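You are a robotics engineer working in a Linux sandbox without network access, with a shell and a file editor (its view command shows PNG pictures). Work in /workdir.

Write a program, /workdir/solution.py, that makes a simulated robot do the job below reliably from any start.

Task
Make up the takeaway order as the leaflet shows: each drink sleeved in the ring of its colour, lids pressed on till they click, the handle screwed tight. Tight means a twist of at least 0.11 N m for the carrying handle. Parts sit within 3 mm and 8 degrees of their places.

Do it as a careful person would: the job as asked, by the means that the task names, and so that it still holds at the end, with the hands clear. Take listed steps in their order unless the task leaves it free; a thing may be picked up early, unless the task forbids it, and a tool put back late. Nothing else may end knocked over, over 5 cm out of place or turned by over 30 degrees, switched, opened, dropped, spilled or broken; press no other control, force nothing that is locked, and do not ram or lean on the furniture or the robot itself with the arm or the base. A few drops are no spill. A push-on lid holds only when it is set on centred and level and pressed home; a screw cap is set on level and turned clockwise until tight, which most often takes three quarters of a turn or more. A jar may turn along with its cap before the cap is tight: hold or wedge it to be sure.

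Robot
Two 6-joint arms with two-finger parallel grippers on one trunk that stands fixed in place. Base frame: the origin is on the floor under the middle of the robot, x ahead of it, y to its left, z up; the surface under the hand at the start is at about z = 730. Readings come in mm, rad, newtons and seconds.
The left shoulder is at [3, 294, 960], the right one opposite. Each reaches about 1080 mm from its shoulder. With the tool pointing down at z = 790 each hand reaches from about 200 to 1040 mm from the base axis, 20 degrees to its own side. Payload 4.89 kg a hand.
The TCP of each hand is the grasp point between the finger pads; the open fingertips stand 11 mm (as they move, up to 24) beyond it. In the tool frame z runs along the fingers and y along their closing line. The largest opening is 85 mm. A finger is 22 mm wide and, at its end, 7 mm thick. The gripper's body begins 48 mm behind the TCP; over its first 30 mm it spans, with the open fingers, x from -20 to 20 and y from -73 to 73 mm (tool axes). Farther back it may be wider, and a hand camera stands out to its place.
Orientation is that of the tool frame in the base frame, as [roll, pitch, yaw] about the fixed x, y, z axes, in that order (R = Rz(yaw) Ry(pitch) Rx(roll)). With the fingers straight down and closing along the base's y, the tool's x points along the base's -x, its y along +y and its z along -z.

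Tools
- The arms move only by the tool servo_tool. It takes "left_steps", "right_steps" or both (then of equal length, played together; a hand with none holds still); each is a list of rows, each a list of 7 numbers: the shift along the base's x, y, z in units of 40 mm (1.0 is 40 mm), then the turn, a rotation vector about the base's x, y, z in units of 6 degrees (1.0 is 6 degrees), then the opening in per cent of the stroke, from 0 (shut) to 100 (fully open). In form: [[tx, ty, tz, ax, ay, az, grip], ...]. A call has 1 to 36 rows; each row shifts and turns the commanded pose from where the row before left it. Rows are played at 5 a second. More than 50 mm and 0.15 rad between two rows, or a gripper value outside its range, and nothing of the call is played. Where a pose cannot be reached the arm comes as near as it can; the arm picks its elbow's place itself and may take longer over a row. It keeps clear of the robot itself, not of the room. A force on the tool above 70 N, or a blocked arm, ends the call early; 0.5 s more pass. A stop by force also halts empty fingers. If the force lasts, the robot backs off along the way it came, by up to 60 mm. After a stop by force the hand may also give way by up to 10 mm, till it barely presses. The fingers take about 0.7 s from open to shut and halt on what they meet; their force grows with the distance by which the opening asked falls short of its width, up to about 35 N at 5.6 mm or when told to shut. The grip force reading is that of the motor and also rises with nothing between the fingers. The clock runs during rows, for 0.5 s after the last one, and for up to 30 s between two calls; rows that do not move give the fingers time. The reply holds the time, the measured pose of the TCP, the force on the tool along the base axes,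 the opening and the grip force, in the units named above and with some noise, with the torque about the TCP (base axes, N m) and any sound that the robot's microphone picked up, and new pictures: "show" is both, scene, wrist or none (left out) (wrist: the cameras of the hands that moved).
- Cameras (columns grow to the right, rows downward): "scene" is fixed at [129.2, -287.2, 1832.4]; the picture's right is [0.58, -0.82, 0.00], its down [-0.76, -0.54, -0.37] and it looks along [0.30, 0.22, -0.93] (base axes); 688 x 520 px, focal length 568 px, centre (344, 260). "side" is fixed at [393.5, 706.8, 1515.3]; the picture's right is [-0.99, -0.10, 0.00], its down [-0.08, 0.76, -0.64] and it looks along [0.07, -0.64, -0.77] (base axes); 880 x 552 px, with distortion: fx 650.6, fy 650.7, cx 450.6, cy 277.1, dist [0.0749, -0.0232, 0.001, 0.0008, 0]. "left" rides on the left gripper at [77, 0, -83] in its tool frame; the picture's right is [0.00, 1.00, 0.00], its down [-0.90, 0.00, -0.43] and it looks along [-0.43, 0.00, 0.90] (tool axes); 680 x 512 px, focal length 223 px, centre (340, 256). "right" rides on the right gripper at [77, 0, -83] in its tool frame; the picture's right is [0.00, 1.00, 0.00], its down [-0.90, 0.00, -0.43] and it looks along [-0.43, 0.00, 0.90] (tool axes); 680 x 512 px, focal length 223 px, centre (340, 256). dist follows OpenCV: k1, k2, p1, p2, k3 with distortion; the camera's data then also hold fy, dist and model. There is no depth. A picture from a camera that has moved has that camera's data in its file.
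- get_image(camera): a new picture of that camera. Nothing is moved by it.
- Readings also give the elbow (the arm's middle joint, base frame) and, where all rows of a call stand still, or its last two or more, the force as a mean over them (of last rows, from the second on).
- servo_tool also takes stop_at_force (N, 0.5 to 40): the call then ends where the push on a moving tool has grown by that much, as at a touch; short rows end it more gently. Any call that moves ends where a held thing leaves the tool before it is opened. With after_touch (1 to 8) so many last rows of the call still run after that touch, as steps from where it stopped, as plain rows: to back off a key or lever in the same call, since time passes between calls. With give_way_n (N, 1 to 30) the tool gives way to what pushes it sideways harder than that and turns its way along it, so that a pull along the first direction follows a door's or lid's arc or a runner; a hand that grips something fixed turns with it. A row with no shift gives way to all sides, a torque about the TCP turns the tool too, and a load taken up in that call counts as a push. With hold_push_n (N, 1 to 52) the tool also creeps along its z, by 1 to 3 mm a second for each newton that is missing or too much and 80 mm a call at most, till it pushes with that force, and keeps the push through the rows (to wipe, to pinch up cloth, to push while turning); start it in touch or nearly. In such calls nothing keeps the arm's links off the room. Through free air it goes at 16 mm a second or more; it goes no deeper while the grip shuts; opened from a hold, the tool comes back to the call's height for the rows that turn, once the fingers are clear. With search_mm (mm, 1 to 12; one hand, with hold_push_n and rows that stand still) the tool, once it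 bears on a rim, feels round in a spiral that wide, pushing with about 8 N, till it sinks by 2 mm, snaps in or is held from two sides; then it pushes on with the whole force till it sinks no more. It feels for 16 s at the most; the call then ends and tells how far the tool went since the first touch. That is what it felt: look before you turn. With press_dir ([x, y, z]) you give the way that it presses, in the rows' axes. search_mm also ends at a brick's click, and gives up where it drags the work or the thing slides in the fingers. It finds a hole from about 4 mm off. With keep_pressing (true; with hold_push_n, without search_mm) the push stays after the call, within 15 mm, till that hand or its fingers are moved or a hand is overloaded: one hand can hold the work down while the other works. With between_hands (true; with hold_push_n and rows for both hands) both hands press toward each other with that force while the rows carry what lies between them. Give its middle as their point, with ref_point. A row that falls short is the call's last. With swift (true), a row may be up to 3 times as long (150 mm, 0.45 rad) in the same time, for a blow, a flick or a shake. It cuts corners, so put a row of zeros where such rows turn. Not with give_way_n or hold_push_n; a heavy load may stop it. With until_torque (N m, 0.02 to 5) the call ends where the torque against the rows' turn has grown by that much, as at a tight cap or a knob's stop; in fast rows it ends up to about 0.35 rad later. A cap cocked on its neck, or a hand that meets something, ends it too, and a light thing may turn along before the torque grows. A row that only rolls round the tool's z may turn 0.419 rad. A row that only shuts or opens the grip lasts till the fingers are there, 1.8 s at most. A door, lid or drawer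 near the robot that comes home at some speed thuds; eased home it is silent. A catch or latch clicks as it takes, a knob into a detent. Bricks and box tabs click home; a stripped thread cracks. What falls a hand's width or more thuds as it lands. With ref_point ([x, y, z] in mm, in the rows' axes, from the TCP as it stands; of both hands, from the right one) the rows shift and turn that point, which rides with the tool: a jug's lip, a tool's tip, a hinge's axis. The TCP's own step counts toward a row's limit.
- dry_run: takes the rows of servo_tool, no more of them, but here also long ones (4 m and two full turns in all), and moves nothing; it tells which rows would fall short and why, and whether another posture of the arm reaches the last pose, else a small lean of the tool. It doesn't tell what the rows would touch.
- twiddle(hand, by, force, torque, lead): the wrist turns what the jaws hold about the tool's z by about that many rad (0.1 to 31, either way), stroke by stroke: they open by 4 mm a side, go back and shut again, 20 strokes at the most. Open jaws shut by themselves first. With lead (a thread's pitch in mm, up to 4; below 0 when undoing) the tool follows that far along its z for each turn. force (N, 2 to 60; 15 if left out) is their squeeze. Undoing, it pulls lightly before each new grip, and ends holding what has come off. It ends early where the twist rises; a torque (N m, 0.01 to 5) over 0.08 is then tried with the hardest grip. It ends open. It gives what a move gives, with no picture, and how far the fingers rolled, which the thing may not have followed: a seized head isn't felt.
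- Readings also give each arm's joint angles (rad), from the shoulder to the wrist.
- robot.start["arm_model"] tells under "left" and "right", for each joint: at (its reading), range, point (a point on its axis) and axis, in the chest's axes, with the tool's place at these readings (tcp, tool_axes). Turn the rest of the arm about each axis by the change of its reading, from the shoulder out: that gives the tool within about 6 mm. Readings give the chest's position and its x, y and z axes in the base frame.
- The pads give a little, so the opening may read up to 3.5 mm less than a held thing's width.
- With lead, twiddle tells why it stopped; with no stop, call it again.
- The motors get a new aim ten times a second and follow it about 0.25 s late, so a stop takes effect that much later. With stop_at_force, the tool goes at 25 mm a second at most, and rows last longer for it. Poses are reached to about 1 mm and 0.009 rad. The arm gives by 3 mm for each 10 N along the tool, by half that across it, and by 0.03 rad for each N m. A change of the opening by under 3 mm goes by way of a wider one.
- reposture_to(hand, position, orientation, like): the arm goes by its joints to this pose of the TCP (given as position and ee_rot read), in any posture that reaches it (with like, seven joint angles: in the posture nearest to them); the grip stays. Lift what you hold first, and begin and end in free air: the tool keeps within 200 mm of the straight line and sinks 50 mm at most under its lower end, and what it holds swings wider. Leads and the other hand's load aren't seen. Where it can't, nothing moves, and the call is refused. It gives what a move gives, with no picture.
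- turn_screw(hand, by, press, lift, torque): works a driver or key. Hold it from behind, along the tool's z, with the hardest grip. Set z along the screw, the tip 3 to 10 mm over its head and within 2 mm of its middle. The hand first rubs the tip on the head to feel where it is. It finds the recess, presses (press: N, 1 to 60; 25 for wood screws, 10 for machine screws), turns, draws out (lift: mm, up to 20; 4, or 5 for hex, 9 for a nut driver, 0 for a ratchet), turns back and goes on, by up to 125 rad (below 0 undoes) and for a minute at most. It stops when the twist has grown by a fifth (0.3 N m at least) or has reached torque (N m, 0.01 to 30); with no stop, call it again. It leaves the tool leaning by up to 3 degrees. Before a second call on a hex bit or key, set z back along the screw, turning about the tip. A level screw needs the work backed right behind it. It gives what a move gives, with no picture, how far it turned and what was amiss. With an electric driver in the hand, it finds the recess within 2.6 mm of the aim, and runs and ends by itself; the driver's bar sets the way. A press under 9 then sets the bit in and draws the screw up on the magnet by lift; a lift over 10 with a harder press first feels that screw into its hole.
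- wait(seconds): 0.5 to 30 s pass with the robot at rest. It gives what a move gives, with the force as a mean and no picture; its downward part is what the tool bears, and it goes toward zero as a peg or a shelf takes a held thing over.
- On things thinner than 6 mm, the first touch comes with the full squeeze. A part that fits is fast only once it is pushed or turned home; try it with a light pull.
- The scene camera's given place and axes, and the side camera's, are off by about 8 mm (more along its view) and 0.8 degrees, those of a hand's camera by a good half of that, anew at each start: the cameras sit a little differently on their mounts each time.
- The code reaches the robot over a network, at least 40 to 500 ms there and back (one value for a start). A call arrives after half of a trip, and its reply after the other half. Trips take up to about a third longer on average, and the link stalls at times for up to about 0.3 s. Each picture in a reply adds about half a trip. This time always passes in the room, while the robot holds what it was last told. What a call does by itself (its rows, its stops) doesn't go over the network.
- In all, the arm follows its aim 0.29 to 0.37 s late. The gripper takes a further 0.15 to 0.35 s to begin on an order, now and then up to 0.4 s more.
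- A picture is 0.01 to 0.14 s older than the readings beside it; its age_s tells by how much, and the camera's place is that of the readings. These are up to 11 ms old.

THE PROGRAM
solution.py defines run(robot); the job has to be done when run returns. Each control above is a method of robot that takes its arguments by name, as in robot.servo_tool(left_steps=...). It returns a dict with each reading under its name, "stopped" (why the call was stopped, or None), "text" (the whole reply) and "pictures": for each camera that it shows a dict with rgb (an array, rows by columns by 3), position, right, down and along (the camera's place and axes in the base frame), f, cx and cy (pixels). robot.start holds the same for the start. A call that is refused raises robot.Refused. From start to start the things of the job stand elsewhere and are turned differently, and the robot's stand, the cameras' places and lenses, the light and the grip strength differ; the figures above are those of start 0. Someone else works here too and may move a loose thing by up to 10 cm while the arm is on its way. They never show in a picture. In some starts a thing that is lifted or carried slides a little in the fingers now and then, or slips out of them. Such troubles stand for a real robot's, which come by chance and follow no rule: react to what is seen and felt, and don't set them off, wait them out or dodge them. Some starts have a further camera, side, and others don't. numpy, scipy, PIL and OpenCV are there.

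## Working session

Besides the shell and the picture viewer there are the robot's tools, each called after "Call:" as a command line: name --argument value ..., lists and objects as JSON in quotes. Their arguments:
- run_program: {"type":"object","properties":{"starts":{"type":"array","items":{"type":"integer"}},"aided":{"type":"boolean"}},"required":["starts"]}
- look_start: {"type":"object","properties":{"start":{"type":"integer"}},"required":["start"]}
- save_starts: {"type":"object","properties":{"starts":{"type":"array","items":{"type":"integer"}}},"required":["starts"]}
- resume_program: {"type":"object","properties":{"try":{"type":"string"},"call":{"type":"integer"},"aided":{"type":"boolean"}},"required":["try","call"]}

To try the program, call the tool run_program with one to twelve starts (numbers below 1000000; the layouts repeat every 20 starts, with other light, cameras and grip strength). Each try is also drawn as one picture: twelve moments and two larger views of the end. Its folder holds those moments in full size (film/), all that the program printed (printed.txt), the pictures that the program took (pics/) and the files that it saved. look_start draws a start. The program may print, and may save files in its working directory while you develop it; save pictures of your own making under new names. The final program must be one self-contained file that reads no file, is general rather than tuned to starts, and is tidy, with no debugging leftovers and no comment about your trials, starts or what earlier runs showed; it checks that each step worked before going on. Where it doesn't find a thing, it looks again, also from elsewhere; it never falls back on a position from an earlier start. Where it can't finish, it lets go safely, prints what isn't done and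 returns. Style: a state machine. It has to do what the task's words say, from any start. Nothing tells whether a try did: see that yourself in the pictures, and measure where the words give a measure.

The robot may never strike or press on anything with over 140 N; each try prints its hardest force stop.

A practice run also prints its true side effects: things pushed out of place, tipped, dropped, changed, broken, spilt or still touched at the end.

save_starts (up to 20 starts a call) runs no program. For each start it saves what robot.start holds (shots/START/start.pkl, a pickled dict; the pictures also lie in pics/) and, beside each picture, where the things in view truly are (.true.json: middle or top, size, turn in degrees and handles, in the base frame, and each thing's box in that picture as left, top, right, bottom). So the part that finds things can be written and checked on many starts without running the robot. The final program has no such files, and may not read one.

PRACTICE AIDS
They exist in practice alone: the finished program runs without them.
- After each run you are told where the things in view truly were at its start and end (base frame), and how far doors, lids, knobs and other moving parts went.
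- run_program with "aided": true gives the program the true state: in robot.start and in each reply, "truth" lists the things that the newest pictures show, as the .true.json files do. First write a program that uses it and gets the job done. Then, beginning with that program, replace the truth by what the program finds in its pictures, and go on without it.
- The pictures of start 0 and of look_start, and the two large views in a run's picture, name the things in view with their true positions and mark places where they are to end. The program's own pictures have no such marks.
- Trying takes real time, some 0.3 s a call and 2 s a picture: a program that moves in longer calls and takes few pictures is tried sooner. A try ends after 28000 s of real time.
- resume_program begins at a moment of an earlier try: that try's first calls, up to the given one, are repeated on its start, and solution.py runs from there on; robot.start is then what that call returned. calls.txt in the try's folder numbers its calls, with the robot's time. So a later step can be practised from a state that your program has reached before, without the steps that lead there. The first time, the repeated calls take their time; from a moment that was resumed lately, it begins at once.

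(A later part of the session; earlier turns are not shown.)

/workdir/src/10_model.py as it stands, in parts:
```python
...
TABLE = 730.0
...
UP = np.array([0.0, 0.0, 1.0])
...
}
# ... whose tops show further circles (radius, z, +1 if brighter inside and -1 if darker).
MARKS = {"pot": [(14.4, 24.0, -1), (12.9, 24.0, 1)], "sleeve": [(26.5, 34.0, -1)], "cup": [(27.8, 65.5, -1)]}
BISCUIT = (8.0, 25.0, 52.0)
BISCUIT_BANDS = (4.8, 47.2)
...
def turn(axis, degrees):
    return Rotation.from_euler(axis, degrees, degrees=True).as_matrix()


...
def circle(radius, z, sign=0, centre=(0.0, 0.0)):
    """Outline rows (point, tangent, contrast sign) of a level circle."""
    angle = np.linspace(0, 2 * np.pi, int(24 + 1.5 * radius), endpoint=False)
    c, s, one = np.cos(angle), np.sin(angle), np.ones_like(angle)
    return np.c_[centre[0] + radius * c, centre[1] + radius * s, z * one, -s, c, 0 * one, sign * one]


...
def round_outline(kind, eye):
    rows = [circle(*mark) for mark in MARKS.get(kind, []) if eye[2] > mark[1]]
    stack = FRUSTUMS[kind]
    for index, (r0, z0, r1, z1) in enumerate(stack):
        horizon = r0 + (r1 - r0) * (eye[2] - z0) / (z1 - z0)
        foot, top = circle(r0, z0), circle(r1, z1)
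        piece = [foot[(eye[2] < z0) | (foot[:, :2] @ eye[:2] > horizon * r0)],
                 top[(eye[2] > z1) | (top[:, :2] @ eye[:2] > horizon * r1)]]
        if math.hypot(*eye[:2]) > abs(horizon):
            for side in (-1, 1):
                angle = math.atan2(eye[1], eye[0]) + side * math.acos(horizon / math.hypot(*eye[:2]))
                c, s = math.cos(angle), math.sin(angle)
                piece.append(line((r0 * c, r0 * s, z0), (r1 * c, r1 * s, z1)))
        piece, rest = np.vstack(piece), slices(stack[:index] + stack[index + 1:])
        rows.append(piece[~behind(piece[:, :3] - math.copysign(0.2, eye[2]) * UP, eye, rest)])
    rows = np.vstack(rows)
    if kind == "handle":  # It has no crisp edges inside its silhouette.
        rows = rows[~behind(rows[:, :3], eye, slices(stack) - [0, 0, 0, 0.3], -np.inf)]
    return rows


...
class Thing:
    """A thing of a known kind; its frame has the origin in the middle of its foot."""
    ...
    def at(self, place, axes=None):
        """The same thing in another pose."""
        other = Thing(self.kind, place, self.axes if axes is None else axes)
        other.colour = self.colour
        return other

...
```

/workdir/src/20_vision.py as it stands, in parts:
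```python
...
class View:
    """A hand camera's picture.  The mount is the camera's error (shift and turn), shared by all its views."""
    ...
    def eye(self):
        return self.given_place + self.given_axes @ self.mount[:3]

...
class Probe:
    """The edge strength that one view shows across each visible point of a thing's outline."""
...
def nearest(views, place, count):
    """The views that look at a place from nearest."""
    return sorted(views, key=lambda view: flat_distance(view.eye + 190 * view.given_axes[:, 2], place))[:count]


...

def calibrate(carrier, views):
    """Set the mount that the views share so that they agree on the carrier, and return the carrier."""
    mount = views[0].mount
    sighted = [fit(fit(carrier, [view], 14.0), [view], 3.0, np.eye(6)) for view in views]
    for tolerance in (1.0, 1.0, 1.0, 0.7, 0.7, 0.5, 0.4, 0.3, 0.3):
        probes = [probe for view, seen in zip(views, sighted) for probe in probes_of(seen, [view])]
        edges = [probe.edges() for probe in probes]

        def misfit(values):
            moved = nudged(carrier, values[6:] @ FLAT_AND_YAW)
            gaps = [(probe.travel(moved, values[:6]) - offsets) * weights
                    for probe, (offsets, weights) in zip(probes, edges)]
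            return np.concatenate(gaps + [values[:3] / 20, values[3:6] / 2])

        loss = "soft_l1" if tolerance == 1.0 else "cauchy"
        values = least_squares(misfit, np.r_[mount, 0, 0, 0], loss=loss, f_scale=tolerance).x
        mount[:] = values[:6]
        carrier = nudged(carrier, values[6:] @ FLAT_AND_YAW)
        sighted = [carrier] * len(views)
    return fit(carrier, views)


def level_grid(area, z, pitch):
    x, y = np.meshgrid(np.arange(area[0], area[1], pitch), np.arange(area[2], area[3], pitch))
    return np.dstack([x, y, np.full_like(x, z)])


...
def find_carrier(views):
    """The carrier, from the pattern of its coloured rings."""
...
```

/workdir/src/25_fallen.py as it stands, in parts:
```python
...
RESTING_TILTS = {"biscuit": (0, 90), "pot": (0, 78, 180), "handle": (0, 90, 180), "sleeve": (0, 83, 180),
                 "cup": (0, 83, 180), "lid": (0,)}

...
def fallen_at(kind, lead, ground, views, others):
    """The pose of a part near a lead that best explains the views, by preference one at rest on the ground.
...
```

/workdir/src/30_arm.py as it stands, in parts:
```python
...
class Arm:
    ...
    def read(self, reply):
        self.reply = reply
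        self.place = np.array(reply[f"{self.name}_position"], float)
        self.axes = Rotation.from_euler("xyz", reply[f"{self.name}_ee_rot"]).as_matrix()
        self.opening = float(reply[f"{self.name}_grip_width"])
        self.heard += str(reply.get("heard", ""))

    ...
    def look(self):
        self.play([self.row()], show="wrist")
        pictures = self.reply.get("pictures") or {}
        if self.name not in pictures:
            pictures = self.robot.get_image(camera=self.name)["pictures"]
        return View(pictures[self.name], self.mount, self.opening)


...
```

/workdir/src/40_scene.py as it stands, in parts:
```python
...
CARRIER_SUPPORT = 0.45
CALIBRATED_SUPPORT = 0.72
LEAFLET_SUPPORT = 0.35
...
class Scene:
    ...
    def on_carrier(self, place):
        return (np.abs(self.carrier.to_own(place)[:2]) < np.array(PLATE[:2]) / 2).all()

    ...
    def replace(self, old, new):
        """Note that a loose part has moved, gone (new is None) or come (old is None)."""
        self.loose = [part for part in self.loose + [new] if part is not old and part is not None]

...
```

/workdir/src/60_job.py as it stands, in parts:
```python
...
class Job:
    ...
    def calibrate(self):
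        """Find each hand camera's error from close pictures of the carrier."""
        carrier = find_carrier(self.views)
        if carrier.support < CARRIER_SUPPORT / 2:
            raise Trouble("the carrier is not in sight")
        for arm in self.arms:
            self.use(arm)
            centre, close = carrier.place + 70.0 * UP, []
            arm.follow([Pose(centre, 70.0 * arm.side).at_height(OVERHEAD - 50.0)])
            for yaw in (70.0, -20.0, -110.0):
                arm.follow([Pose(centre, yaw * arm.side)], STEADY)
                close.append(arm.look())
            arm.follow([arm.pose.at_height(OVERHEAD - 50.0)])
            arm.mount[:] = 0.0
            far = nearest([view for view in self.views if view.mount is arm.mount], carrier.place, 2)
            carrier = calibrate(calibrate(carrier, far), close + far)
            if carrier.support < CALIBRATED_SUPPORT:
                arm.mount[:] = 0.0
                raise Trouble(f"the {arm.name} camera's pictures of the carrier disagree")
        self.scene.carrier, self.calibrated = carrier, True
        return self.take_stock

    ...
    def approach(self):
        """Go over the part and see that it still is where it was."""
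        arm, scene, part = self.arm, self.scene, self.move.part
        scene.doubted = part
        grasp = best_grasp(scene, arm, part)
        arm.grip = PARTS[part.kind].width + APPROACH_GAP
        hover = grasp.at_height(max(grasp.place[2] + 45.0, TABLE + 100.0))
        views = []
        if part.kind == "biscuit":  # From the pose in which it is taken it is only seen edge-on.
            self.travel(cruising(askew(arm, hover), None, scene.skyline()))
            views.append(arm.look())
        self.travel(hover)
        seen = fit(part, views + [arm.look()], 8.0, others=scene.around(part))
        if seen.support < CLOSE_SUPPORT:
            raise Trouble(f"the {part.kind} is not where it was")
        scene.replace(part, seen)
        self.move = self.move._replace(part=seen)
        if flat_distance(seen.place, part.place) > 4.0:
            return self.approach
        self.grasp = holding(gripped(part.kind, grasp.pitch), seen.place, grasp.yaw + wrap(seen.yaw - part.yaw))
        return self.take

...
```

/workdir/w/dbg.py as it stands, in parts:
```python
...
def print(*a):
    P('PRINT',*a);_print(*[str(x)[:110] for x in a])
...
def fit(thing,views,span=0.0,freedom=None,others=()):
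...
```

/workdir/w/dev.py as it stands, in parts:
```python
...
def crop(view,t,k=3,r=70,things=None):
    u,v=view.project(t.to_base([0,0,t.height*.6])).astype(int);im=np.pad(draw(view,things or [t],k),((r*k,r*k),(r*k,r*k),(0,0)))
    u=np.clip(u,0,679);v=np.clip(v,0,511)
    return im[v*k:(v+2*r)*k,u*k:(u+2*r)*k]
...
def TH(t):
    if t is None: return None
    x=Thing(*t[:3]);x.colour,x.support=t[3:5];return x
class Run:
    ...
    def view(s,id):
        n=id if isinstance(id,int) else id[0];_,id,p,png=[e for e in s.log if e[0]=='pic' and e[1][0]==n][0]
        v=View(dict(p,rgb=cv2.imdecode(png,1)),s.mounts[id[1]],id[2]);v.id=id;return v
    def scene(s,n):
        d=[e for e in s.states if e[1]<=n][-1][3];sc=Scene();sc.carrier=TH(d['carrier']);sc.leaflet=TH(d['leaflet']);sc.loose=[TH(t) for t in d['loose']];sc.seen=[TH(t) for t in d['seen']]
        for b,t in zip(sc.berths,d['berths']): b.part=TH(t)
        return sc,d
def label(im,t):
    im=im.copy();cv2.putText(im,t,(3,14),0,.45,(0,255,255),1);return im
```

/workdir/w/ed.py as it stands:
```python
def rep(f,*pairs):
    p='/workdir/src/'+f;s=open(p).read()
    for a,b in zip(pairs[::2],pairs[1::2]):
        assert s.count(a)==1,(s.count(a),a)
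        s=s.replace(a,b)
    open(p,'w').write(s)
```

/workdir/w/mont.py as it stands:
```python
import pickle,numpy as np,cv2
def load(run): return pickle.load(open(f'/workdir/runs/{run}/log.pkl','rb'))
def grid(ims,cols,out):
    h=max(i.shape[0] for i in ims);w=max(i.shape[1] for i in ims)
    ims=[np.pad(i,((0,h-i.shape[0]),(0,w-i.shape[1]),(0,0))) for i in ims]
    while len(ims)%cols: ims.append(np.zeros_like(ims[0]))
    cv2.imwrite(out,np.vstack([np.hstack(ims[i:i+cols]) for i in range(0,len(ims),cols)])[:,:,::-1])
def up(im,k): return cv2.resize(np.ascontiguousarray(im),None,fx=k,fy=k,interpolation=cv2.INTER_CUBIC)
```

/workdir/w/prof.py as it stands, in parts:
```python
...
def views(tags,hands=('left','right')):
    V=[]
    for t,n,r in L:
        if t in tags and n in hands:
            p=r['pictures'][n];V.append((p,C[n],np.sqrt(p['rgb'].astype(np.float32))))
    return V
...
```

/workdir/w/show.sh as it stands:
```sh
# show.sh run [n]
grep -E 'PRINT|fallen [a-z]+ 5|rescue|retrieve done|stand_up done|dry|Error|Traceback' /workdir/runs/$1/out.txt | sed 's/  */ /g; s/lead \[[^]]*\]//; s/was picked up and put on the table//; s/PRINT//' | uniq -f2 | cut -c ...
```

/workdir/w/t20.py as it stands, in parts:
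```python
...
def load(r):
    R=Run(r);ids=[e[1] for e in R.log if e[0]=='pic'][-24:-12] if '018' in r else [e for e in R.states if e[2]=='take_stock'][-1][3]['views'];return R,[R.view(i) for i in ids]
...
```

```bash
cd /workdir/w; for s in 110 112; do echo == $s; sh show.sh 022_start$s 60; done
```

```text
== 110
[68 141]  In carry: DROP biscuit 3/14 [611 -30 930]
[96 210] fallen biscuit 5  mid [536.9 -60.3 759.8] tilt 118 bottom 6.4 sup 0.79
[97 210] rescue left [535.3 -60.5 776. ] yaw 4 pitch 35 room 38.3 arm room 62 rest tilt 90
[103 240] retrieve done [535.9 -60.5 803.7] yaw 4 pitch 35 w 10.4 23.9 foot 70.6
[113 263]  A fallen biscuit .
[113 263] stand_up done [833.3 149.3 801.6] yaw 61 pitch 7 w 39.9 0.1 
[142 332] fallen biscuit 5  mid [830.7 144.1 742.5] tilt 90 bottom 0.0 sup 0.87
[143 332] rescue left [830. 142.6 758. ] yaw -119 pitch 25 room 4.4 arm room 4 rest tilt 0
[150 366] retrieve done [829.1 143.2 787.5] yaw -119 pitch 25 w 10.2 23.3 foot 41.6
[151 366] dry (row 6: joint 3 at its end (1 is at the shoulder); short by 15.0 mm an
[152 366] dry (row 5: joint 3 at its end (1 is at the shoulder); short by 5.0 mm and
[153 366] dry (row 6: joint 3 at its end (1 is at the shoulder); short by 16.0 mm an
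[154 366] dry (row 6: joint 3 at its end (1 is at the shoulder); short by 14.0 mm an
[155 366] dry (row 6: joint 3 at its end (1 is at the shoulder); short by 13.0 mm an
[156 366] dry (row 6: joint 3 at its end (1 is at the shoulder); short by 8.0 mm and
[157 366] dry (row 6: joint 3 at its end (1 is at the shoulder); short by 9.0 mm and
[158 366] dry (row 6: joint 3 at its end (1 is at the shoulder); short by 28.0 mm an
[159 366] dry (row 6: joint 3 at its end (1 is at the shoulder); short by 9.0 mm and
[160 366] dry (row 6: joint 3 at its end (1 is at the shoulder); short by 13.0 mm an
[162 366] dry (row 6: joint 3 at its end (1 is at the shoulder); short by 16.0 mm an
[163 366] dry (row 6: joint 3 at its end (1 is at the shoulder); short by 15.0 mm an
[164 366] dry (row 6: joint 3 at its end (1 is at the shoulder); short by 20.0 mm an
[165 366] dry (row 6: joint 3 at its end (1 is at the shoulder); short by 18.0 mm an
[166 366] dry (row 6: joint 3 at its end (1 is at the shoulder); short by 20.0 mm an
[167 366] dry (row 6: joint 3 at its end (1 is at the shoulder); short by 19.0 mm an
[168 366] dry (row 6: joint 3 at its end (1 is at the shoulder); short by 18.0 mm an
[169 366] dry (row 6: joint 3 at its end (1 is at the shoulder); short by 13.0 mm an
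[170 366] dry (row 6: joint 3 at its end (1 is at the shoulder); short by 20.0 mm an
[171 366] dry (row 6: joint 3 at its end (1 is at the shoulder); short by 18.0 mm an
[173 366] dry (row 6: joint 3 at its end (1 is at the shoulder); short by 19.0 mm an
[175 366] dry (row 6: joint 3 at its end (1 is at the shoulder); short by 25.0 mm an
[176 366] dry (row 6: joint 3 at its end (1 is at the shoulder); short by 7.0 mm and
[177 366] dry (row 6: joint 3 at its end (1 is at the shoulder); short by 23.0 mm an
[191 401]  A fallen biscuit .
[191 401] stand_up done [686.8 434.2 803. ] yaw 118 pitch -65 w 40.1 0.1 
[259 542]  In carry: DROP pot 7/12 [ 643 -102 913]
[287 607] fallen pot 5  mid [ 651.3 -176. 745.2] tilt 78 bottom 0.0 sup 0.73
[287 607] rescue right [ 655.3 -178.7 760.1] yaw 147 pitch 0 room -0.8 arm room 44 rest tilt 23
[292 630] retrieve done [ 655.5 -177.9 789.4] yaw 147 pitch 0 w 36.0 23.8 foot 42.9
[304 655]  A fallen pot .
[304 655] stand_up done [ 786.7 -221. 800.7] yaw 69 pitch -55 w 48.7 0.0 
[339 724]  In align: stopped in row 4 (right hand): the held thing left the tool; the commanded pose is now the measured one
[368 789] fallen pot 5  mid [ 744.9 -107.3 748. ] tilt 0 bottom 6.0 sup 0.92
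[368 789] rescue right [ 744.9 -107.3 766.9] yaw 15 pitch 0 room 12.1 arm room 49 rest tilt 0
[375 816] retrieve done [ 745.3 -108.2 795.9] yaw 15 pitch 0 w 35.1 23.8 foot 35.0
[383 837]  A fallen pot .
[383 837] stand_up done [ 798.5 -209.9 805. ] yaw 1 pitch -0 w 47.9 0.0 
[428 928]  In carry: DROP pot 5/14 [ 634 -185 913]
[513 1098]  In carry: DROP handle 11/17 [671 23 949]
[625 1344]  In carry: DROP sleeve 8/20 [ 791 -188 926]
[687 1470]  In carry: DROP sleeve 14/21 [726 103 925]
[715 1530] fallen sleeve 5  mid [683.9 202.7 747. ] tilt 180 bottom 0.0 sup 0.43
[715 1530]  In search: a sleeve is not in sight
[742 1604] fallen sleeve 5  mid [683.9 202.7 747. ] tilt 180 bottom 0.0 sup 0.39
[742 1604]  In search: a sleeve is not in sight
[769 1679] fallen sleeve 5  mid [683.8 202.8 747. ] tilt 180 bottom 0.0 sup 0.42
[769 1679]  In search: a sleeve is not in sight
[796 1748] fallen sleeve 5  mid [683.9 202.8 747. ] tilt 180 bottom 0.0 sup 0.43
[796 1748]  In search: a sleeve is not in sight
[823 1818] fallen sleeve 5  mid [683.8 202.7 747. ] tilt 180 bottom 0.0 sup 0.39
== 112
[83 188]  In carry: DROP pot 4/15 [596 331 914]
[111 256] fallen pot 5  mid [530.8 317.5 742.1] tilt 180 bottom 0.0 sup 0.83
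[112 256] rescue left [525.3 311.8 756.5] yaw 46 pitch 35 room 9.5 arm room 38 rest tilt 90
[117 281] retrieve done [525.6 311.5 785.6] yaw 46 pitch 35 w 30.1 33.8 foot 53.2
[130 308]  A fallen pot .
[130 308] stand_up done [653.3 495.6 801.3] yaw 6 pitch -55 w 48.0 0.1 
[159 378] fallen pot 5  mid [640.9 495. 745.2] tilt 78 bottom 0.0 sup 0.69
[159 378] rescue left [631.4 493.7 759.3] yaw 8 pitch 20 room 21.0 arm room 36 rest tilt 3
[165 404] retrieve done [631.7 493.2 789.2] yaw 7 pitch 20 w 35.6 34.1 foot 42.5
[168 407]  In stand_up: stopped in row 8 (left hand): the held thing left the tool; the commanded pose is now the measured one
[276 635]  In carry: DROP handle 2/16 [675 -98 950]
[374 870]  In carry: DROP sleeve 2/17 [550 147 925]
[455 1046]  In carry: stopped in row 21 (right hand): the held thing left the tool; the commanded pose is now the measured one
[552 1266]  In carry: DROP cup 3/19 [852 361 956]
[602 1374]  In carry: DROP lid 5/14 [616 208 915]
[678 1522]  In carry: DROP lid 14/16 [786 182 914]
[706 1584] fallen lid 5  mid [734.5 212.5 764.1] tilt 17 bottom 17.3 sup 0.58
[706 1584]  In search: a lid is not in sight
[773 1764] fallen lid 5  mid [734.2 213. 764.5] tilt 16 bottom 17.9 sup 0.57
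[773 1764]  In search: a lid is not in sight
[844 1947]  In take: the fingers missed the lid
[866 1988]  In search: a lid is not in sight
[893 2082] fallen lid 5  mid [1122.4 -212.1 768.4] tilt 38 bottom 12.5 sup 0.36
[893 2082]  In search: a lid is not in sight
[920 2148] fallen lid 5  mid [734.2 212.8 763.3] tilt 17 bottom 16.4 sup 0.55
[920 2148]  In search: a lid is not in sight
[922 2166]  Not done: lid at the green ring; lid at the blue ring
```

```bash
cd /workdir/w; cat v2.py; cat dev.py; python3 v2.py 022_start110:715 022_start112:706 022_start119:487
```

```text
from dev import *
ims=[]
for a in sys.argv[1:]:
    r,n=a.split(':');R=Run(r);e=[e for e in R.fits if e[2]=='fallen' and e[1]==int(n) and len(e[3])==5][0];t=TH(e[5])
    for i in e[3][:2]: ims.append(label(crop(R.view(i),t,3,45),'%s %.2f'%(a[9:],t.support)))
mont.grid(ims,4,'a.png')
import glob,pickle,time,sys
for _f in sorted(glob.glob('/workdir/src/[0-9]*.py')): exec(compile(open(_f).read(),_f,'exec'))
import mont, geo
np.set_printoptions(suppress=True,linewidth=200,precision=2)
def draw(view,things,k=1,col=(0,255,0)):
    im=mont.up(view.rgb,k)
    for t in things:
        P=t.to_base(t.outline(view.eye)[0]);s=view.sees(P)
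        for (u,v),ok in zip(view.project(P),s):
            cv2.circle(im,(int((u+.5)*k),int((v+.5)*k)),0 if k<3 else 1,col if ok else (255,0,255),-1)
    return im
def crop(view,t,k=3,r=70,things=None):
    u,v=view.project(t.to_base([0,0,t.height*.6])).astype(int);im=np.pad(draw(view,things or [t],k),((r*k,r*k),(r*k,r*k),(0,0)))
    u=np.clip(u,0,679);v=np.clip(v,0,511)
    return im[v*k:(v+2*r)*k,u*k:(u+2*r)*k]
def survey(run):
    L=mont.load(run);M={'left':np.zeros(6),'right':np.zeros(6)}
    S=[View(r['pictures'][n],M[n],85) for t,n,r in L if t=='survey']
    K={h:[View(r['pictures'][n],M[n],85) for t,n,r in L if t=='cal' and n==h] for h in M}
    return M,S,K
import json,os
def TH(t):
    if t is None: return None
    x=Thing(*t[:3]);x.colour,x.support=t[3:5];return x
class Run:
    def __init__(s,name):
        s.dir=glob.glob(f'/workdir/runs/{name}')[-1];s.log=pickle.load(open(s.dir+'/log.pkl','rb'))
        s.states=[e for e in s.log if e[0]=='state'];s.mounts=s.states[-1][3]['mounts'];s.fits=[e for e in s.log if e[0]=='fit'];s.calls={e[1]:e for e in s.log if e[0]=='call'}
    def view(s,id):
        n=id if isinstance(id,int) else id[0];_,id,p,png=[e for e in s.log if e[0]=='pic' and e[1][0]==n][0]
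        v=View(dict(p,rgb=cv2.imdecode(png,1)),s.mounts[id[1]],id[2]);v.id=id;return v
    def scene(s,n):
        d=[e for e in s.states if e[1]<=n][-1][3];sc=Scene();sc.carrier=TH(d['carrier']);sc.leaflet=TH(d['leaflet']);sc.loose=[TH(t) for t in d['loose']];sc.seen=[TH(t) for t in d['seen']]
        for b,t in zip(sc.berths,d['berths']): b.part=TH(t)
        return sc,d
def label(im,t):
    im=im.copy();cv2.putText(im,t,(3,14),0,.45,(0,255,255),1);return im
```

View /workdir/w/a.png

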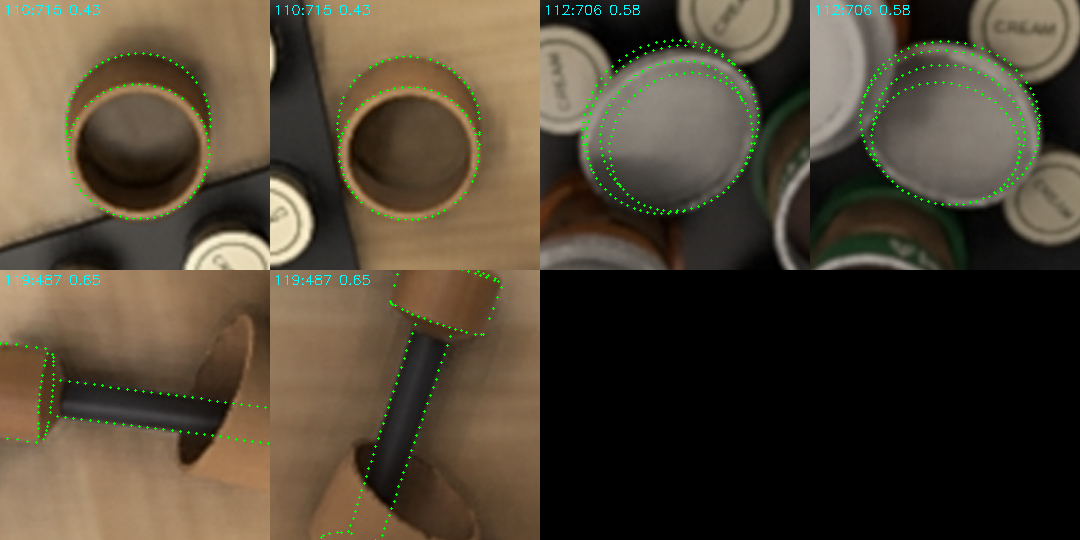

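```bash
cd /workdir/w; sed -i 's/|dry|/|/' show.sh; sh show.sh 022_start103 70 | tail -n +20; grep -E 'calibrate' ../runs/022_start103/out.txt | cut -c1-140; cat mkres.py e1.py; cat res.py | cut -c1-200 | head -30
```

```text
[587 1206] fallen sleeve 5  mid [711.3 -39.3 753.1] tilt 161 bottom -2.4 sup 0.75
[587 1206] rescue right [713.9 -38.7 763.2] yaw 12 pitch -15 room 4.9 arm room 5 rest tilt 111
[593 1235] retrieve done [713.4 -39.4 792.7] yaw 12 pitch -15 w 56.8 33.5 foot 69.9
[606 1260]  A fallen sleeve .
[606 1260] stand_up done [ 478.8 -293.1 815.8] yaw -30 pitch 35 w 70.8 0.1 
[635 1320] fallen sleeve 5  mid [ 469.4 -285.8 757. ] tilt 83 bottom 0.0 sup 0.81
[636 1320] rescue right [ 473. -288.2 766.4] yaw 146 pitch 25 room 30.2 arm room 30 rest tilt 3
[643 1345] retrieve done [ 472.7 -289.3 795. ] yaw 146 pitch 25 w 56.5 33.1 foot 54.6
[655 1374]  A fallen sleeve .
[655 1374] stand_up done [ 458.1 -290.4 798.8] yaw -50 pitch -55 w 70.0 0.0 
[726 1510]  In carry: DROP sleeve 17/23 [630 102 927]
[754 1568] fallen sleeve 5  mid [540.6 262.3 757. ] tilt 83 bottom 0.0 sup 0.85
[754 1568] rescue left [542.5 265.3 766.7] yaw -122 pitch 20 room 5.1 arm room 5 rest tilt 8
[760 1597] retrieve done [541.9 264.8 796.3] yaw -122 pitch 20 w 56.2 33.2 foot 55.4
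[771 1621]  A fallen sleeve .
[771 1621] stand_up done [480.9 281.6 800.1] yaw -140 pitch -55 w 70.5 0.0 
[872 1828]  In carry: DROP cup 6/22 [ 638 -181 957]
[939 1959]  In carry: DROP lid 13/15 [527 2 917]
[960 1992]  In search: a lid is not in sight
[988 2061]  In take: the fingers missed the lid
[1017 2120] fallen lid 5  mid [518.6 -13.4 808. ] tilt 10 bottom 64.5 sup 0.88
[1017 2120] rescue left [517.8 -14.8 826. ] yaw -16 pitch 0 room 4.4 arm room 4 rest tilt 10
[1023 2144] retrieve done [518.3 -14.2 854.7] yaw -16 pitch 0 w 58.3 33.5 foot 99.9
[1030 2164]  A fallen lid .
[1030 2164] stand_up done [ 516.6 -164.1 807.5] yaw -62 pitch -3 w 75.3 0.0 
[1127 2348]  The order is made up.
[29 45]    calibrate carrier [567.7  36.2 730. ] yaw -93.1 tilt 0.0 sup 0.48 d [-0.  0.  0.] w 85.3
[29 45] PRINT In calibrate: the left camera's pictures of the carrier disagree
[58 96]    calibrate carrier [579.7  52.8 730. ] yaw -92.8 tilt 0.0 sup 0.98 d [0. 0. 0.] w 85.3
[68 119]    calibrate carrier [575.6  53.1 730. ] yaw -92.7 tilt 0.0 sup 0.65 d [-0.  0.  0.] w 85.0
[68 119] PRINT In calibrate: the right camera's pictures of the carrier disagree
[97 170]    calibrate carrier [579.7  52.8 730. ] yaw -92.8 tilt 0.0 sup 0.98 d [-0. -0.  0.] w 85.3
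[107 195]    calibrate carrier [579.5  52.8 730. ] yaw -92.7 tilt 0.0 sup 0.97 d [-0.  0.  0.] w 85.0
# usage: mkres.py out.py run:call ...   -> embeds job states for resume experiments
from dev import *
import base64,zlib
S={}
for a in sys.argv[2:]:
    r,n=a.split(':');R=Run(r);n=int(n);e=[e for e in R.states if e[1]<=n][-1]
    S[round(R.calls[n][3]['clock'])]=(e[2],e[3]);print(a,e[1],e[2])
open(sys.argv[1],'w').write('''

import base64,zlib
SAVED=pickle.loads(zlib.decompress(base64.b64decode(%r)))
def TH(t):
    if t is None: return None
    x=Thing(*t[:3]);x.colour,x.support=t[3:5];return x
MODEL=%r
def restore(robot):
    robot.start.setdefault('arm_model',MODEL)
    j=D['job']=Job(Rob(robot));name,d=SAVED[min(SAVED,key=lambda t:abs(t-robot.start['clock']))];sc=j.scene
    for a,g in zip(j.arms,d['grips']): a.mount[:]=d['mounts'][a.name];a.grip=g
    j.arm=[a for a in j.arms if a.name==d['arm']][0];j.calibrated=True
    sc.carrier=TH(d['carrier']);sc.leaflet=TH(d['leaflet']);sc.loose=[TH(t) for t in d['loose']];sc.seen=[TH(t) for t in d['seen']]
    for b,t in zip(sc.berths,d['berths']): b.part=TH(t)
    j.held=TH(d['held'])
    if d['move']:
        p=TH(d['move'][0]);p=([q for q in sc.loose if flat_distance(q.place,p.place)<.01]+[p])[0]
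        j.move=Move(j.arm,p,sc.berths[d['move'][1]],TH(d['move'][2]))
    return j,name
def run(robot):
    try: experiment(*restore(robot))
    except Exception: P(traceback.format_exc());raise
    finally: pickle.dump(D['log'],open('log.pkl','wb'))
'''%(base64.b64encode(zlib.compress(pickle.dumps(S))),pickle.load(open(glob.glob('/workdir/shots/0/start.pkl')[0],'rb'))['arm_model']))
def experiment(j,name):
    arm,sc,b=j.arm,j.scene,j.move.berth;yaw=arm.pose.yaw;drop=PARTS[b.kind].entry-PARTS[b.kind].seat
    offs={'cup':[(0,-1),(2.3,0.5),(-1.8,0.5),(0.3,3.2),(2,-1),(-2.5,-1.5)],'lid':[(2.5,-1.5)]}[b.kind]
    for off in offs:
        arm.follow([holding(j.held,sc.goal(b).place+(drop+14)*UP,yaw)],GENTLE)
        v=arm.look();sc.track_carrier([v],screen=j.held.out_of(arm));h=j.held;j.check_hold(v);j.held=h
        goal=sc.carrier.to_base(b.spot+PARTS[b.kind].seat*UP) if b.kind!='lid' else sc.goal(b).place
        above=holding(j.held,goal+turn('z',yaw)@[*off,drop+3],yaw);arm.follow([above],GENTLE);arm.trim(above,j.held.place)
        arm.sink(drop+9)
        rel=lambda:(j.held.out_of(arm).place-goal)@turn('z',yaw)
        P('OFF',off,'touch',rel())
        for k in range(3):
            if rel()[2]<2 and b.kind!='lid' or 'snap' in arm.heard: break
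            t=D['t'];arm.play([arm.row()]*3,hold_push_n=12.0 if b.kind=='lid' else 3.0,search_mm=3.0)
            P('SEARCH',rel(),'%.1fs'%(D['t']-t),arm.reply[arm.name+'_contact_force'],arm.reply[arm.name+'_moment'],[l[:90] for l in arm.reply['text'].split('\n') if not l.startswith(('left','right_','chest','clock'))])
    if b.kind!='lid':
        arm.follow([holding(j.held,sc.goal(b).place+(drop+14)*UP,yaw)],GENTLE)
        v=arm.look();sc.track_carrier([v],screen=j.held.out_of(arm));j.check_hold(v)


import base64,zlib
SAVED=pickle.loads(zlib.decompress(base64.b64decode(b'eJztnHk8VVv7wI9ZGSpKlEoyNCgauOnGWpXMNEiazA6HTBmTIfN4CnU0qaRZKikiYZ+6UqJJA0IUZT5UJLr47eM4ejPt3b2f3vN7P5/2H7F6nr3Xdz177bWeZ63H8ueMQ2wJ/ZcvZa7eZg4yt6
def TH(t):
    if t is None: return None
    x=Thing(*t[:3]);x.colour,x.support=t[3:5];return x
MODEL={'left': {'at': [0.42534, 0.55484, 0.0, 1.25489, 1.80991, 1.5708, 0.42534], 'range': [[-2.96706, 2.96706], [-1.65806, 1.95477], [0.0, 0.0], [0.03491, 2.86234], [-1.15192, 4.76475], [-2.96706, 2.
def restore(robot):
    robot.start.setdefault('arm_model',MODEL)
    j=D['job']=Job(Rob(robot));name,d=SAVED[min(SAVED,key=lambda t:abs(t-robot.start['clock']))];sc=j.scene
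    for a,g in zip(j.arms,d['grips']): a.mount[:]=d['mounts'][a.name];a.grip=g
    j.arm=[a for a in j.arms if a.name==d['arm']][0];j.calibrated=True
    sc.carrier=TH(d['carrier']);sc.leaflet=TH(d['leaflet']);sc.loose=[TH(t) for t in d['loose']];sc.seen=[TH(t) for t in d['seen']]
    for b,t in zip(sc.berths,d['berths']): b.part=TH(t)
    j.held=TH(d['held'])
    if d['move']:
        p=TH(d['move'][0]);p=([q for q in sc.loose if flat_distance(q.place,p.place)<.01]+[p])[0]
        j.move=Move(j.arm,p,sc.berths[d['move'][1]],TH(d['move'][2]))
    return j,name
def run(robot):
    try: experiment(*restore(robot))
    except Exception: P(traceback.format_exc());raise
    finally: pickle.dump(D['log'],open('log.pkl','wb'))
```

```bash
cd /workdir/runs; grep -h 'calibrate carrier' */out.txt | sed 's/.*sup \([0-9.]*\).*/\1/' | sort -n | uniq -c | tr '\n' ';'; echo; grep mounts 022_start103/out.txt; cd ../w; cat > t21.py <<'EOF'
from dev import *
R=Run('022_start103')
pics=[e[1] for e in R.log if e[0]=='pic' and 30<e[1][0]<=68]
print(pics)
true=R.mounts['right'].copy();print(true)
V=[R.view(i) for i in pics]
car=Thing('carrier',(579.7,52.8,730),turn('z',-92.8))
m=R.mounts['right'];m[:]=0
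S=[v for v in V[:12] if v.mount is m];close=V[-3:]
far=nearest(S,car.place,2);print([v.id for v in far],[v.eye for v in far])
for v in far+close:
    a=fit(car,[v],14.);b=fit(a,[v],3.,np.eye(6));print(v.id,a.place,a.support,b.place,b.tilt,b.support,Probe(v,car,0,()).share)
c=calibrate(car,far);print(m,c.place,c.support)
for v in far+close:
    a=fit(c,[v],14.);b=fit(a,[v],3.,np.eye(6));print(v.id,a.place,a.support,b.place,b.tilt,b.support)
c=calibrate(c,close+far);print(m,c.place,c.support)
c=calibrate(c,close+far);print(m,c.place,c.support)
EOF
python3 t21.py
```

```text
      1 0.22;      3 0.23;      2 0.24;      3 0.25;      2 0.26;      5 0.28;      8 0.29;      6 0.30;      4 0.31;      2 0.32;      3 0.34;      1 0.37;      1 0.42;      3 0.43;      2 0.44;      1 0.46;      5 0.48;      1 0.49;      2 0.50;      1 0.51;      2 0.52;      1 0.53;      1 0.65;      1 0.69;      1 0.73;      1 0.77;      1 0.80;      1 0.84;      1 0.88;      3 0.90;      1 0.91;      1 0.92;      1 0.93;      2 0.94;      9 0.95;     35 0.96;     51 0.97;     20 0.98;     10 0.99;      2 1.00;
[107 195] mounts [3.02, -1.35, -0.77, 0.1, -0.26, 0.38] [1.55, -0.22, 3.62, -0.59, 0.15, 0.15]
[(33, 'left', 85.3), (34, 'right', 85.0), (36, 'left', 85.3), (37, 'right', 85.0), (39, 'left', 85.3), (40, 'right', 85.0), (42, 'left', 85.3), (43, 'right', 85.0), (45, 'left', 85.3), (46, 'right', 85.0), (48, 'left', 85.3), (49, 'right', 85.0), (53, 'left', 85.3), (55, 'left', 85.3), (57, 'left', 85.3), (63, 'right', 85.0), (65, 'right', 85.0), (67, 'right', 85.0)]
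[ 1.55 -0.22  3.62 -0.59  0.15  0.15]
[(37, 'right', 85.0), (34, 'right', 85.0)] [array([ 530.7, -182.5, 1116.1]), array([ 329.4, -182.3, 1113.5])]
(37, 'right', 85.0) [575.62  49.26 730.  ] 0.9718498659517426 [575.6   49.05 730.18] 0.6862826383979937 0.9785522788203753 0.984
(34, 'right', 85.0) [575.89  49.32 730.  ] 0.8716666666666667 [577.09  50.24 727.67] 0.47580716727674494 0.9428999326788446 0.7826666666666666
(63, 'right', 85.0) [577.86  53.33 730.  ] 0.5380045369446996 [576.89  54.9  732.51] 0.5484564172394673 0.9502262443438914 0.8826666666666667
(65, 'right', 85.0) [579.07  50.97 730.  ] 0.47726533566302026 [577.6   50.08 732.56] 0.6270720169223726 0.9532163742690059 0.9146666666666666
(67, 'right', 85.0) [581.56  52.74 730.  ] 0.4775127748856838 [582.45  50.98 732.69] 0.5361905890463204 0.9518072289156626 0.888
[-217.74   -0.7     0.92   -0.7     0.06    0.06] [ 672.51 -145.22  730.  ] 0.9347664936990363
(37, 'right', 85.0) [ 672.5  -145.17  730.  ] 0.9678714859437751 [ 672.5  -145.46  730.61] 0.2658510416656583 0.9772117962466488
(34, 'right', 85.0) [ 672.52 -145.3   730.  ] 0.8870431893687708 [ 672.53 -145.2   730.14] 0.2732515352990869 0.943412972348077
(63, 'right', 85.0) [ 672.51 -145.22  730.  ] 0.0 [ 672.51 -145.22  730.  ] 0.0 0.0
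(65, 'right', 85.0) [ 654.12 -153.47  730.  ] 0.5146951374346322 [ 653.61 -153.79  731.43] 0.11640618681833585 0.9517543859649122
(67, 'right', 85.0) [ 672.51 -145.22  730.  ] 0.0 [ 672.51 -145.22  730.  ] 0.0 0.0
[ 3.06 -3.68  1.93 -0.65  0.14  0.09] [575.67  53.11 730.  ] 0.6406672001417669
[ 1.67 -0.11  3.59 -0.53  0.1   0.22] [579.63  52.93 730.  ] 0.9516309752194253
```

```bash
cd /workdir/w; ls ../runs/*/log.pkl | wc -l; grep -l 'calibrate carrier' ../runs/*/out.txt | while read f; do echo -n "$(basename $(dirname $f)): "; grep 'calibrate carrier' $f | sed 's/.*sup \([0-9.]*\).*/\1/' | tr '\n' ' '; echo; done | cut -c1-100; cat > t22.py <<'EOF'
from dev import *
out=[]
for d in sorted(glob.glob('/workdir/runs/*/log.pkl')):
    name=d.split('/')[-2]
    try: R=Run(name)
    except Exception as e: print(name,e);continue
    for k,e in enumerate(R.states):
        if e[2]=='calibrate' and k+1<len(R.states):
            n0=R.states[k-1][1];n1=R.states[k+1][1]
            pics=[p for p in R.log if p[0]=='pic' and n0<p[1][0]<=n1]
            out.append((name,e[1],pics,R.mounts))
pickle.dump(out,open('cals2.pkl','wb'));print(len(out))
EOF
python3 t22.py
```

```text
57
011_start40: 0.26 0.25 0.23 0.28 0.25 0.34 0.43 0.97 0.52 0.96 0.97 0.31 0.30 0.26 0.29 0.29 0.31 0.
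011_start42: 0.32 0.42 0.34 0.34 0.37 0.43 0.80 0.97 0.84 0.97 0.97 0.92 0.96 0.90 0.96 0.90 0.96 0.
011_start52: 0.96 0.97 0.88 0.97 0.97 0.98 0.96 0.96 0.99 0.99 0.97 0.29 0.30 0.28 0.31 0.29 0.29 0.
012_start61: 0.96 0.96 
012_start63: 0.97 0.95 
012_start69: 0.97 0.97 
012_start70: 0.97 0.95 
012_start71: 0.96 0.98 
012_start78: 0.97 0.97 
018_start0: 0.97 0.96 
018_start22: 0.50 
018_start24: 0.95 0.94 
018_start25: 0.97 0.97 
018_start27: 0.95 0.97 
019_start82: 0.96 0.96 
019_start84: 0.96 0.96 
019_start85: 0.96 0.98 
019_start86: 0.97 0.95 
019_start87: 0.48 0.95 0.96 
019_start88: 0.97 0.97 
019_start92: 0.96 0.96 
019_start93: 0.97 0.97 
019_start94: 0.96 0.97 
019_start95: 0.97 0.98 
019_start96: 0.97 0.97 
019_start97: 0.96 0.97 
020_start0: 0.97 0.97 
021_start101: 0.48 0.46 0.96 0.97 
021_start103: 0.97 0.95 
021_start110: 0.96 0.95 
021_start119: 0.96 0.97 
022_start103: 0.48 0.98 0.65 0.98 0.97 
022_start110: 0.96 0.95 
022_start112: 0.96 0.97 
022_start119: 0.96 0.97 
002_start0 list index out of range
003_start0 list index out of range
005_start0 list index out of range
006_start20 list index out of range
006_start21 list index out of range
006_start22 list index out of range
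006_start23 list index out of range
006_start24 list index out of range
006_start25 list index out of range
006_start26 list index out of range
006_start27 list index out of range
006_start28 list index out of range
006_start29 list index out of range
007_start0 list index out of range
008_start0 list index out of range
009_start0 list index out of range
010_start0 list index out of range
013_start63 list index out of range
014_start78 list index out of range
015_start61 list index out of range
016_start78 list index out of range
017_start61 list index out of range
42
```

```bash
cd /workdir/w; cat > t23.py <<'EOF'
from dev import *
import inspect
src=open('/workdir/src/20_vision.py').read();a=src.index('def calibrate');b=src.index('def level_grid')
exec(src[a:b].replace('def calibrate','def cal2').replace('[values[:3] / 20, values[3:6] / 2]','[values[:3] / 200, values[3:6] / 20] * 100'))
for name,n,pics,true in pickle.load(open('cals2.pkl','rb')):
    line=''
    for var in 'ABC':
        M={'left':np.zeros(6),'right':np.zeros(6)}
        V=[View(dict(p[2],rgb=cv2.imdecode(p[3],1)),M[p[1][1]],p[1][2]) for p in pics]
        if var=='A': c0=find_carrier(V[:12])
        c=c0;line+=' | '+var
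        for h in M:
            close=[v for v in V[12:] if v.mount is M[h]]
            if not close: continue
            far=nearest([v for v in V[:12] if v.mount is M[h]],c.place,2)
            if var=='A': c=calibrate(c,far);g=abs(M[h][:3]).max();c=calibrate(c,close+far)
            if var=='B': c=calibrate(c,close+far);g=c.support;c=calibrate(c,close+far)
            if var=='C': c=cal2(c,far);g=abs(M[h][:3]).max();c=cal2(c,close+far)
            line+=' %5.2f %.2f'%(g,c.support)
    print(name[2:],line,flush=True)
EOF
time python3 t23.py
```

```text
Traceback (most recent call last):
  File "/workdir/w/t23.py", line 10, in <module>
    if var=='A': c0=find_carrier(V[:12])
                    ~~~~~~~~~~~~^^^^^^^^
  File "/workdir/src/20_vision.py", line 263, in find_carrier
    for tint in overlay(views, grid, lambda view: ring_colours(view, grid)):
                ~~~~~~~^^^^^^^^^^^^^^^^^^^^^^^^^^^^^^^^^^^^^^^^^^^^^^^^^^^^
  File "/workdir/src/20_vision.py", line 216, in overlay
    return (total / weight).astype(np.float32)
           ^^^^^^^^^^^^^^^^^^^^^^^
AttributeError: 'float' object has no attribute 'astype'

real	0m1.583s
user	0m0.663s
sys	0m0.257s
```

```bash
cd /workdir/w; sed -i "s/^    line=''/    line=''\n    if len(pics)<15: continue/" t23.py; time timeout 570 python3 t23.py
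```

```text
2_start61  | A  4.65 0.96  4.92 0.96 | B  0.96 0.96  0.96 0.96 | C  4.36 0.96  4.59 0.96
2_start63  | A 10.46 0.97  3.47 0.95 | B  0.47 0.97  0.95 0.95 | C  9.05 0.97  3.36 0.95
2_start69  | A  1.11 0.97 10.42 0.97 | B  0.97 0.97  0.52 0.97 | C  1.11 0.97  9.01 0.97
2_start70  | A  4.63 0.97  1.56 0.95 | B  0.97 0.97  0.95 0.95 | C  4.32 0.97  1.54 0.95
2_start71  | A  6.85 0.96  2.96 0.98 | B  0.96 0.96  0.98 0.98 | C  6.17 0.96  2.55 0.98
2_start78  | A 13.75 0.97  1.22 0.97 | B  0.47 0.97  0.97 0.97 | C 11.69 0.97  1.23 0.97
8_start0  | A  6.47 0.97  4.17 0.96 | B  0.97 0.97  0.96 0.96 | C  5.89 0.97  3.94 0.96
8_start24  | A  4.19 0.95  0.96 0.94 | B  0.95 0.95  0.94 0.94 | C  3.95 0.95  0.96 0.94
8_start25  | A  5.09 0.97  1.93 0.97 | B  0.97 0.97  0.97 0.97 | C  4.72 0.97  1.91 0.97
8_start27  | A  1.92 0.95  6.13 0.97 | B  0.95 0.95  0.97 0.97 | C  1.89 0.95  5.58 0.97
9_start82  | A  4.20 0.96  1.31 0.96 | B  0.96 0.96  0.96 0.96 | C  3.99 0.96  1.30 0.96
9_start84  | A  5.51 0.96  9.27 0.96 | B  0.96 0.96  0.96 0.96 | C  5.09 0.96  8.09 0.96
9_start85  | A  4.73 0.96  1.78 0.98 | B  0.96 0.96  0.98 0.98 | C  4.43 0.96  1.76 0.98
9_start86  | A  3.00 0.97  7.23 0.95 | B  0.97 0.97  0.95 0.95 | C  2.91 0.97  6.47 0.95
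9_start87  | A  4.66 0.48 | B  0.47 0.47 | C  4.37 0.47
9_start87  | A  4.63 0.95 16.00 0.96 | B  0.96 0.95  0.96 0.96 | C  4.34 0.95  6.13 0.96
9_start88  | A  1.58 0.97  2.66 0.97 | B  0.97 0.97  0.97 0.97 | C  1.57 0.97  2.59 0.97
9_start92  | A  5.58 0.96  0.96 0.96 | B  0.96 0.96  0.96 0.96 | C  5.14 0.96  0.97 0.96
9_start93  | A  1.31 0.97  1.14 0.97 | B  0.97 0.97  0.97 0.97 | C  1.30 0.97  1.13 0.97
9_start94  | A  0.18 0.96 10.02 0.97 | B  0.96 0.96  0.54 0.97 | C  0.18 0.96  8.70 0.97
9_start95  | A 13.20 0.97  0.85 0.98 | B  0.48 0.97  0.98 0.98 | C 11.25 0.97  0.84 0.98
9_start96  | A  1.21 0.97  2.08 0.97 | B  0.97 0.97  0.97 0.97 | C  1.20 0.97  2.05 0.97
9_start97  | A  0.93 0.96  0.87 0.97 | B  0.96 0.96  0.97 0.97 | C  0.91 0.96  0.86 0.97
0_start0  | A  7.14 0.97  4.28 0.97 | B  0.97 0.97  0.97 0.97 | C  6.40 0.97  4.04 0.96
1_start101  | A 70.22 0.48 | B  0.97 0.97 | C 36.64 0.44
1_start101  | A 36.46 0.46 | B  0.97 0.97 | C 13.08 0.97
1_start101  | A  2.46 0.96  4.24 0.97 | B  0.96 0.96  0.97 0.97 | C  2.46 0.96  3.67 0.97
1_start103  | A  0.41 0.97  3.41 0.95 | B  0.97 0.97  0.95 0.95 | C  0.41 0.97  3.24 0.95
1_start110  | A  3.19 0.96  0.31 0.95 | B  0.96 0.96  0.95 0.95 | C  3.09 0.96  0.30 0.95
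1_start119  | A  6.60 0.96  1.97 0.97 | B  0.96 0.96  0.97 0.97 | C  5.99 0.96  1.94 0.97
2_start103  | A  0.19 0.48 | B  0.34 0.63 | C  0.19 0.48
2_start103  | A  0.26 0.98 216.86 0.65 | B  0.98 0.98  0.96 0.96 | C  0.25 0.98  8.52 0.95
2_start103  | A  0.74 0.98  3.05 0.97 | B  0.98 0.98  0.97 0.97 | C  0.72 0.98  2.98 0.97
2_start110  | A  3.44 0.96  0.58 0.95 | B  0.96 0.96  0.95 0.95 | C  3.31 0.96  0.56 0.95
2_start112  | A  2.19 0.96  8.40 0.97 | B  0.96 0.96  0.97 0.97 | C  2.15 0.96  7.41 0.97
2_start119  | A  6.70 0.96  2.18 0.97 | B  0.96 0.96  0.97 0.97 | C  6.06 0.96  2.14 0.97
real	5m8.092s
user	8m43.294s
sys	0m0.743s
```

```bash
cd /workdir/w; cat > p.py <<'EOF'
from ed import rep
rep('60_job.py','''            far = nearest([view for view in self.views if view.mount is arm.mount], carrier.place, 2)
            carrier = calibrate(calibrate(carrier, far), close + far)
''','''            views += nearest([view for view in self.views if view.mount is arm.mount], carrier.place, 2)
            carrier = calibrate(calibrate(carrier, views), views)
''','''            centre, close = carrier.place + 70.0 * UP, []''','''            centre, views = carrier.place + 70.0 * UP, []''',
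'''                close.append(arm.look())''','''                views.append(arm.look())''')
rep('40_scene.py','CALIBRATED_SUPPORT = 0.72','CALIBRATED_SUPPORT = 0.8')
rep('10_model.py','''# ... whose tops show further circles (radius, z, +1 if brighter inside and -1 if darker).
MARKS = {"pot": [(14.4, 24.0, -1), (12.9, 24.0, 1)], "sleeve": [(26.5, 34.0, -1)], "cup": [(27.8, 65.5, -1)]}
''','''# ... whose ends show further circles (radius, z, +1 if brighter inside, -1 if darker and 0 if either).
MARKS = {"pot": [(14.4, 24.0, -1), (12.9, 24.0, 1)], "sleeve": [(26.5, 34.0, -1), (22.6, 0.0, 0)],
         "cup": [(27.8, 65.5, -1)], "lid": [(29.6, 0.0, 0)]}
''','''    rows = [circle(*mark) for mark in MARKS.get(kind, []) if eye[2] > mark[1]]
''','''    rows = [circle(radius, z, sign) for radius, z, sign in MARKS.get(kind, []) if (eye[2] > z) == (z > 0)]
''')
rep('25_fallen.py','"lid": (0,)}','"lid": (0, 180)}')
EOF
python3 p.py; cat > t24.py <<'EOF'
from dev import *
ims=[]
for a in sys.argv[1:]:
    r,n=a.split(':');R=Run(r)
    es=[e for e in R.fits if e[2]=='fallen' and e[1]<=int(n)];k=max(i for i,e in enumerate(es) if len(e[3])==5)
    for e in es[k-1:k+1]:
        V=[R.view(i) for i in e[3]];sc,d=R.scene(e[1]);t0=time.time()
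        t=fallen_at(e[5][0],e[4],TABLE+6*sc.on_carrier(e[4]),V,[TH(o) for o in e[6]])
        print(a,len(V),t.middle,'tilt %.0f sup %.2f was %.2f bottom %.1f %.0fs'%(t.tilt,t.support,e[5][4],t.bottom-TABLE,time.time()-t0))
    ims+=[label(crop(V[0],t,3,45),'%s %.2f'%(a[9:],t.support)),crop(V[1],t,3,45),crop(V[2],t,3,45),crop(V[2],t,3,45,[t.at(t.place+500)])]
mont.grid(ims,4,'a.png')
EOF
python3 t24.py 022_start110:715 022_start112:706 022_start103:1017
```

```text
022_start110:715 4 [684.15 202.76 747.  ] tilt 180 sup 0.82 was 0.76 bottom 0.0 4s
022_start110:715 5 [683.92 202.79 747.  ] tilt 180 sup 0.46 was 0.43 bottom 0.0 5s
022_start112:706 4 [731.98 215.06 759.38] tilt 164 sup 0.65 was 0.55 bottom 14.7 4s
022_start112:706 5 [734.47 212.45 764.06] tilt 17 sup 0.58 was 0.58 bottom 17.3 5s
022_start103:1017 4 [518.52 -13.49 807.72] tilt 11 sup 0.83 was 0.83 bottom 63.8 4s
022_start103:1017 5 [518.61 -13.45 808.05] tilt 10 sup 0.88 was 0.88 bottom 64.5 4s
```

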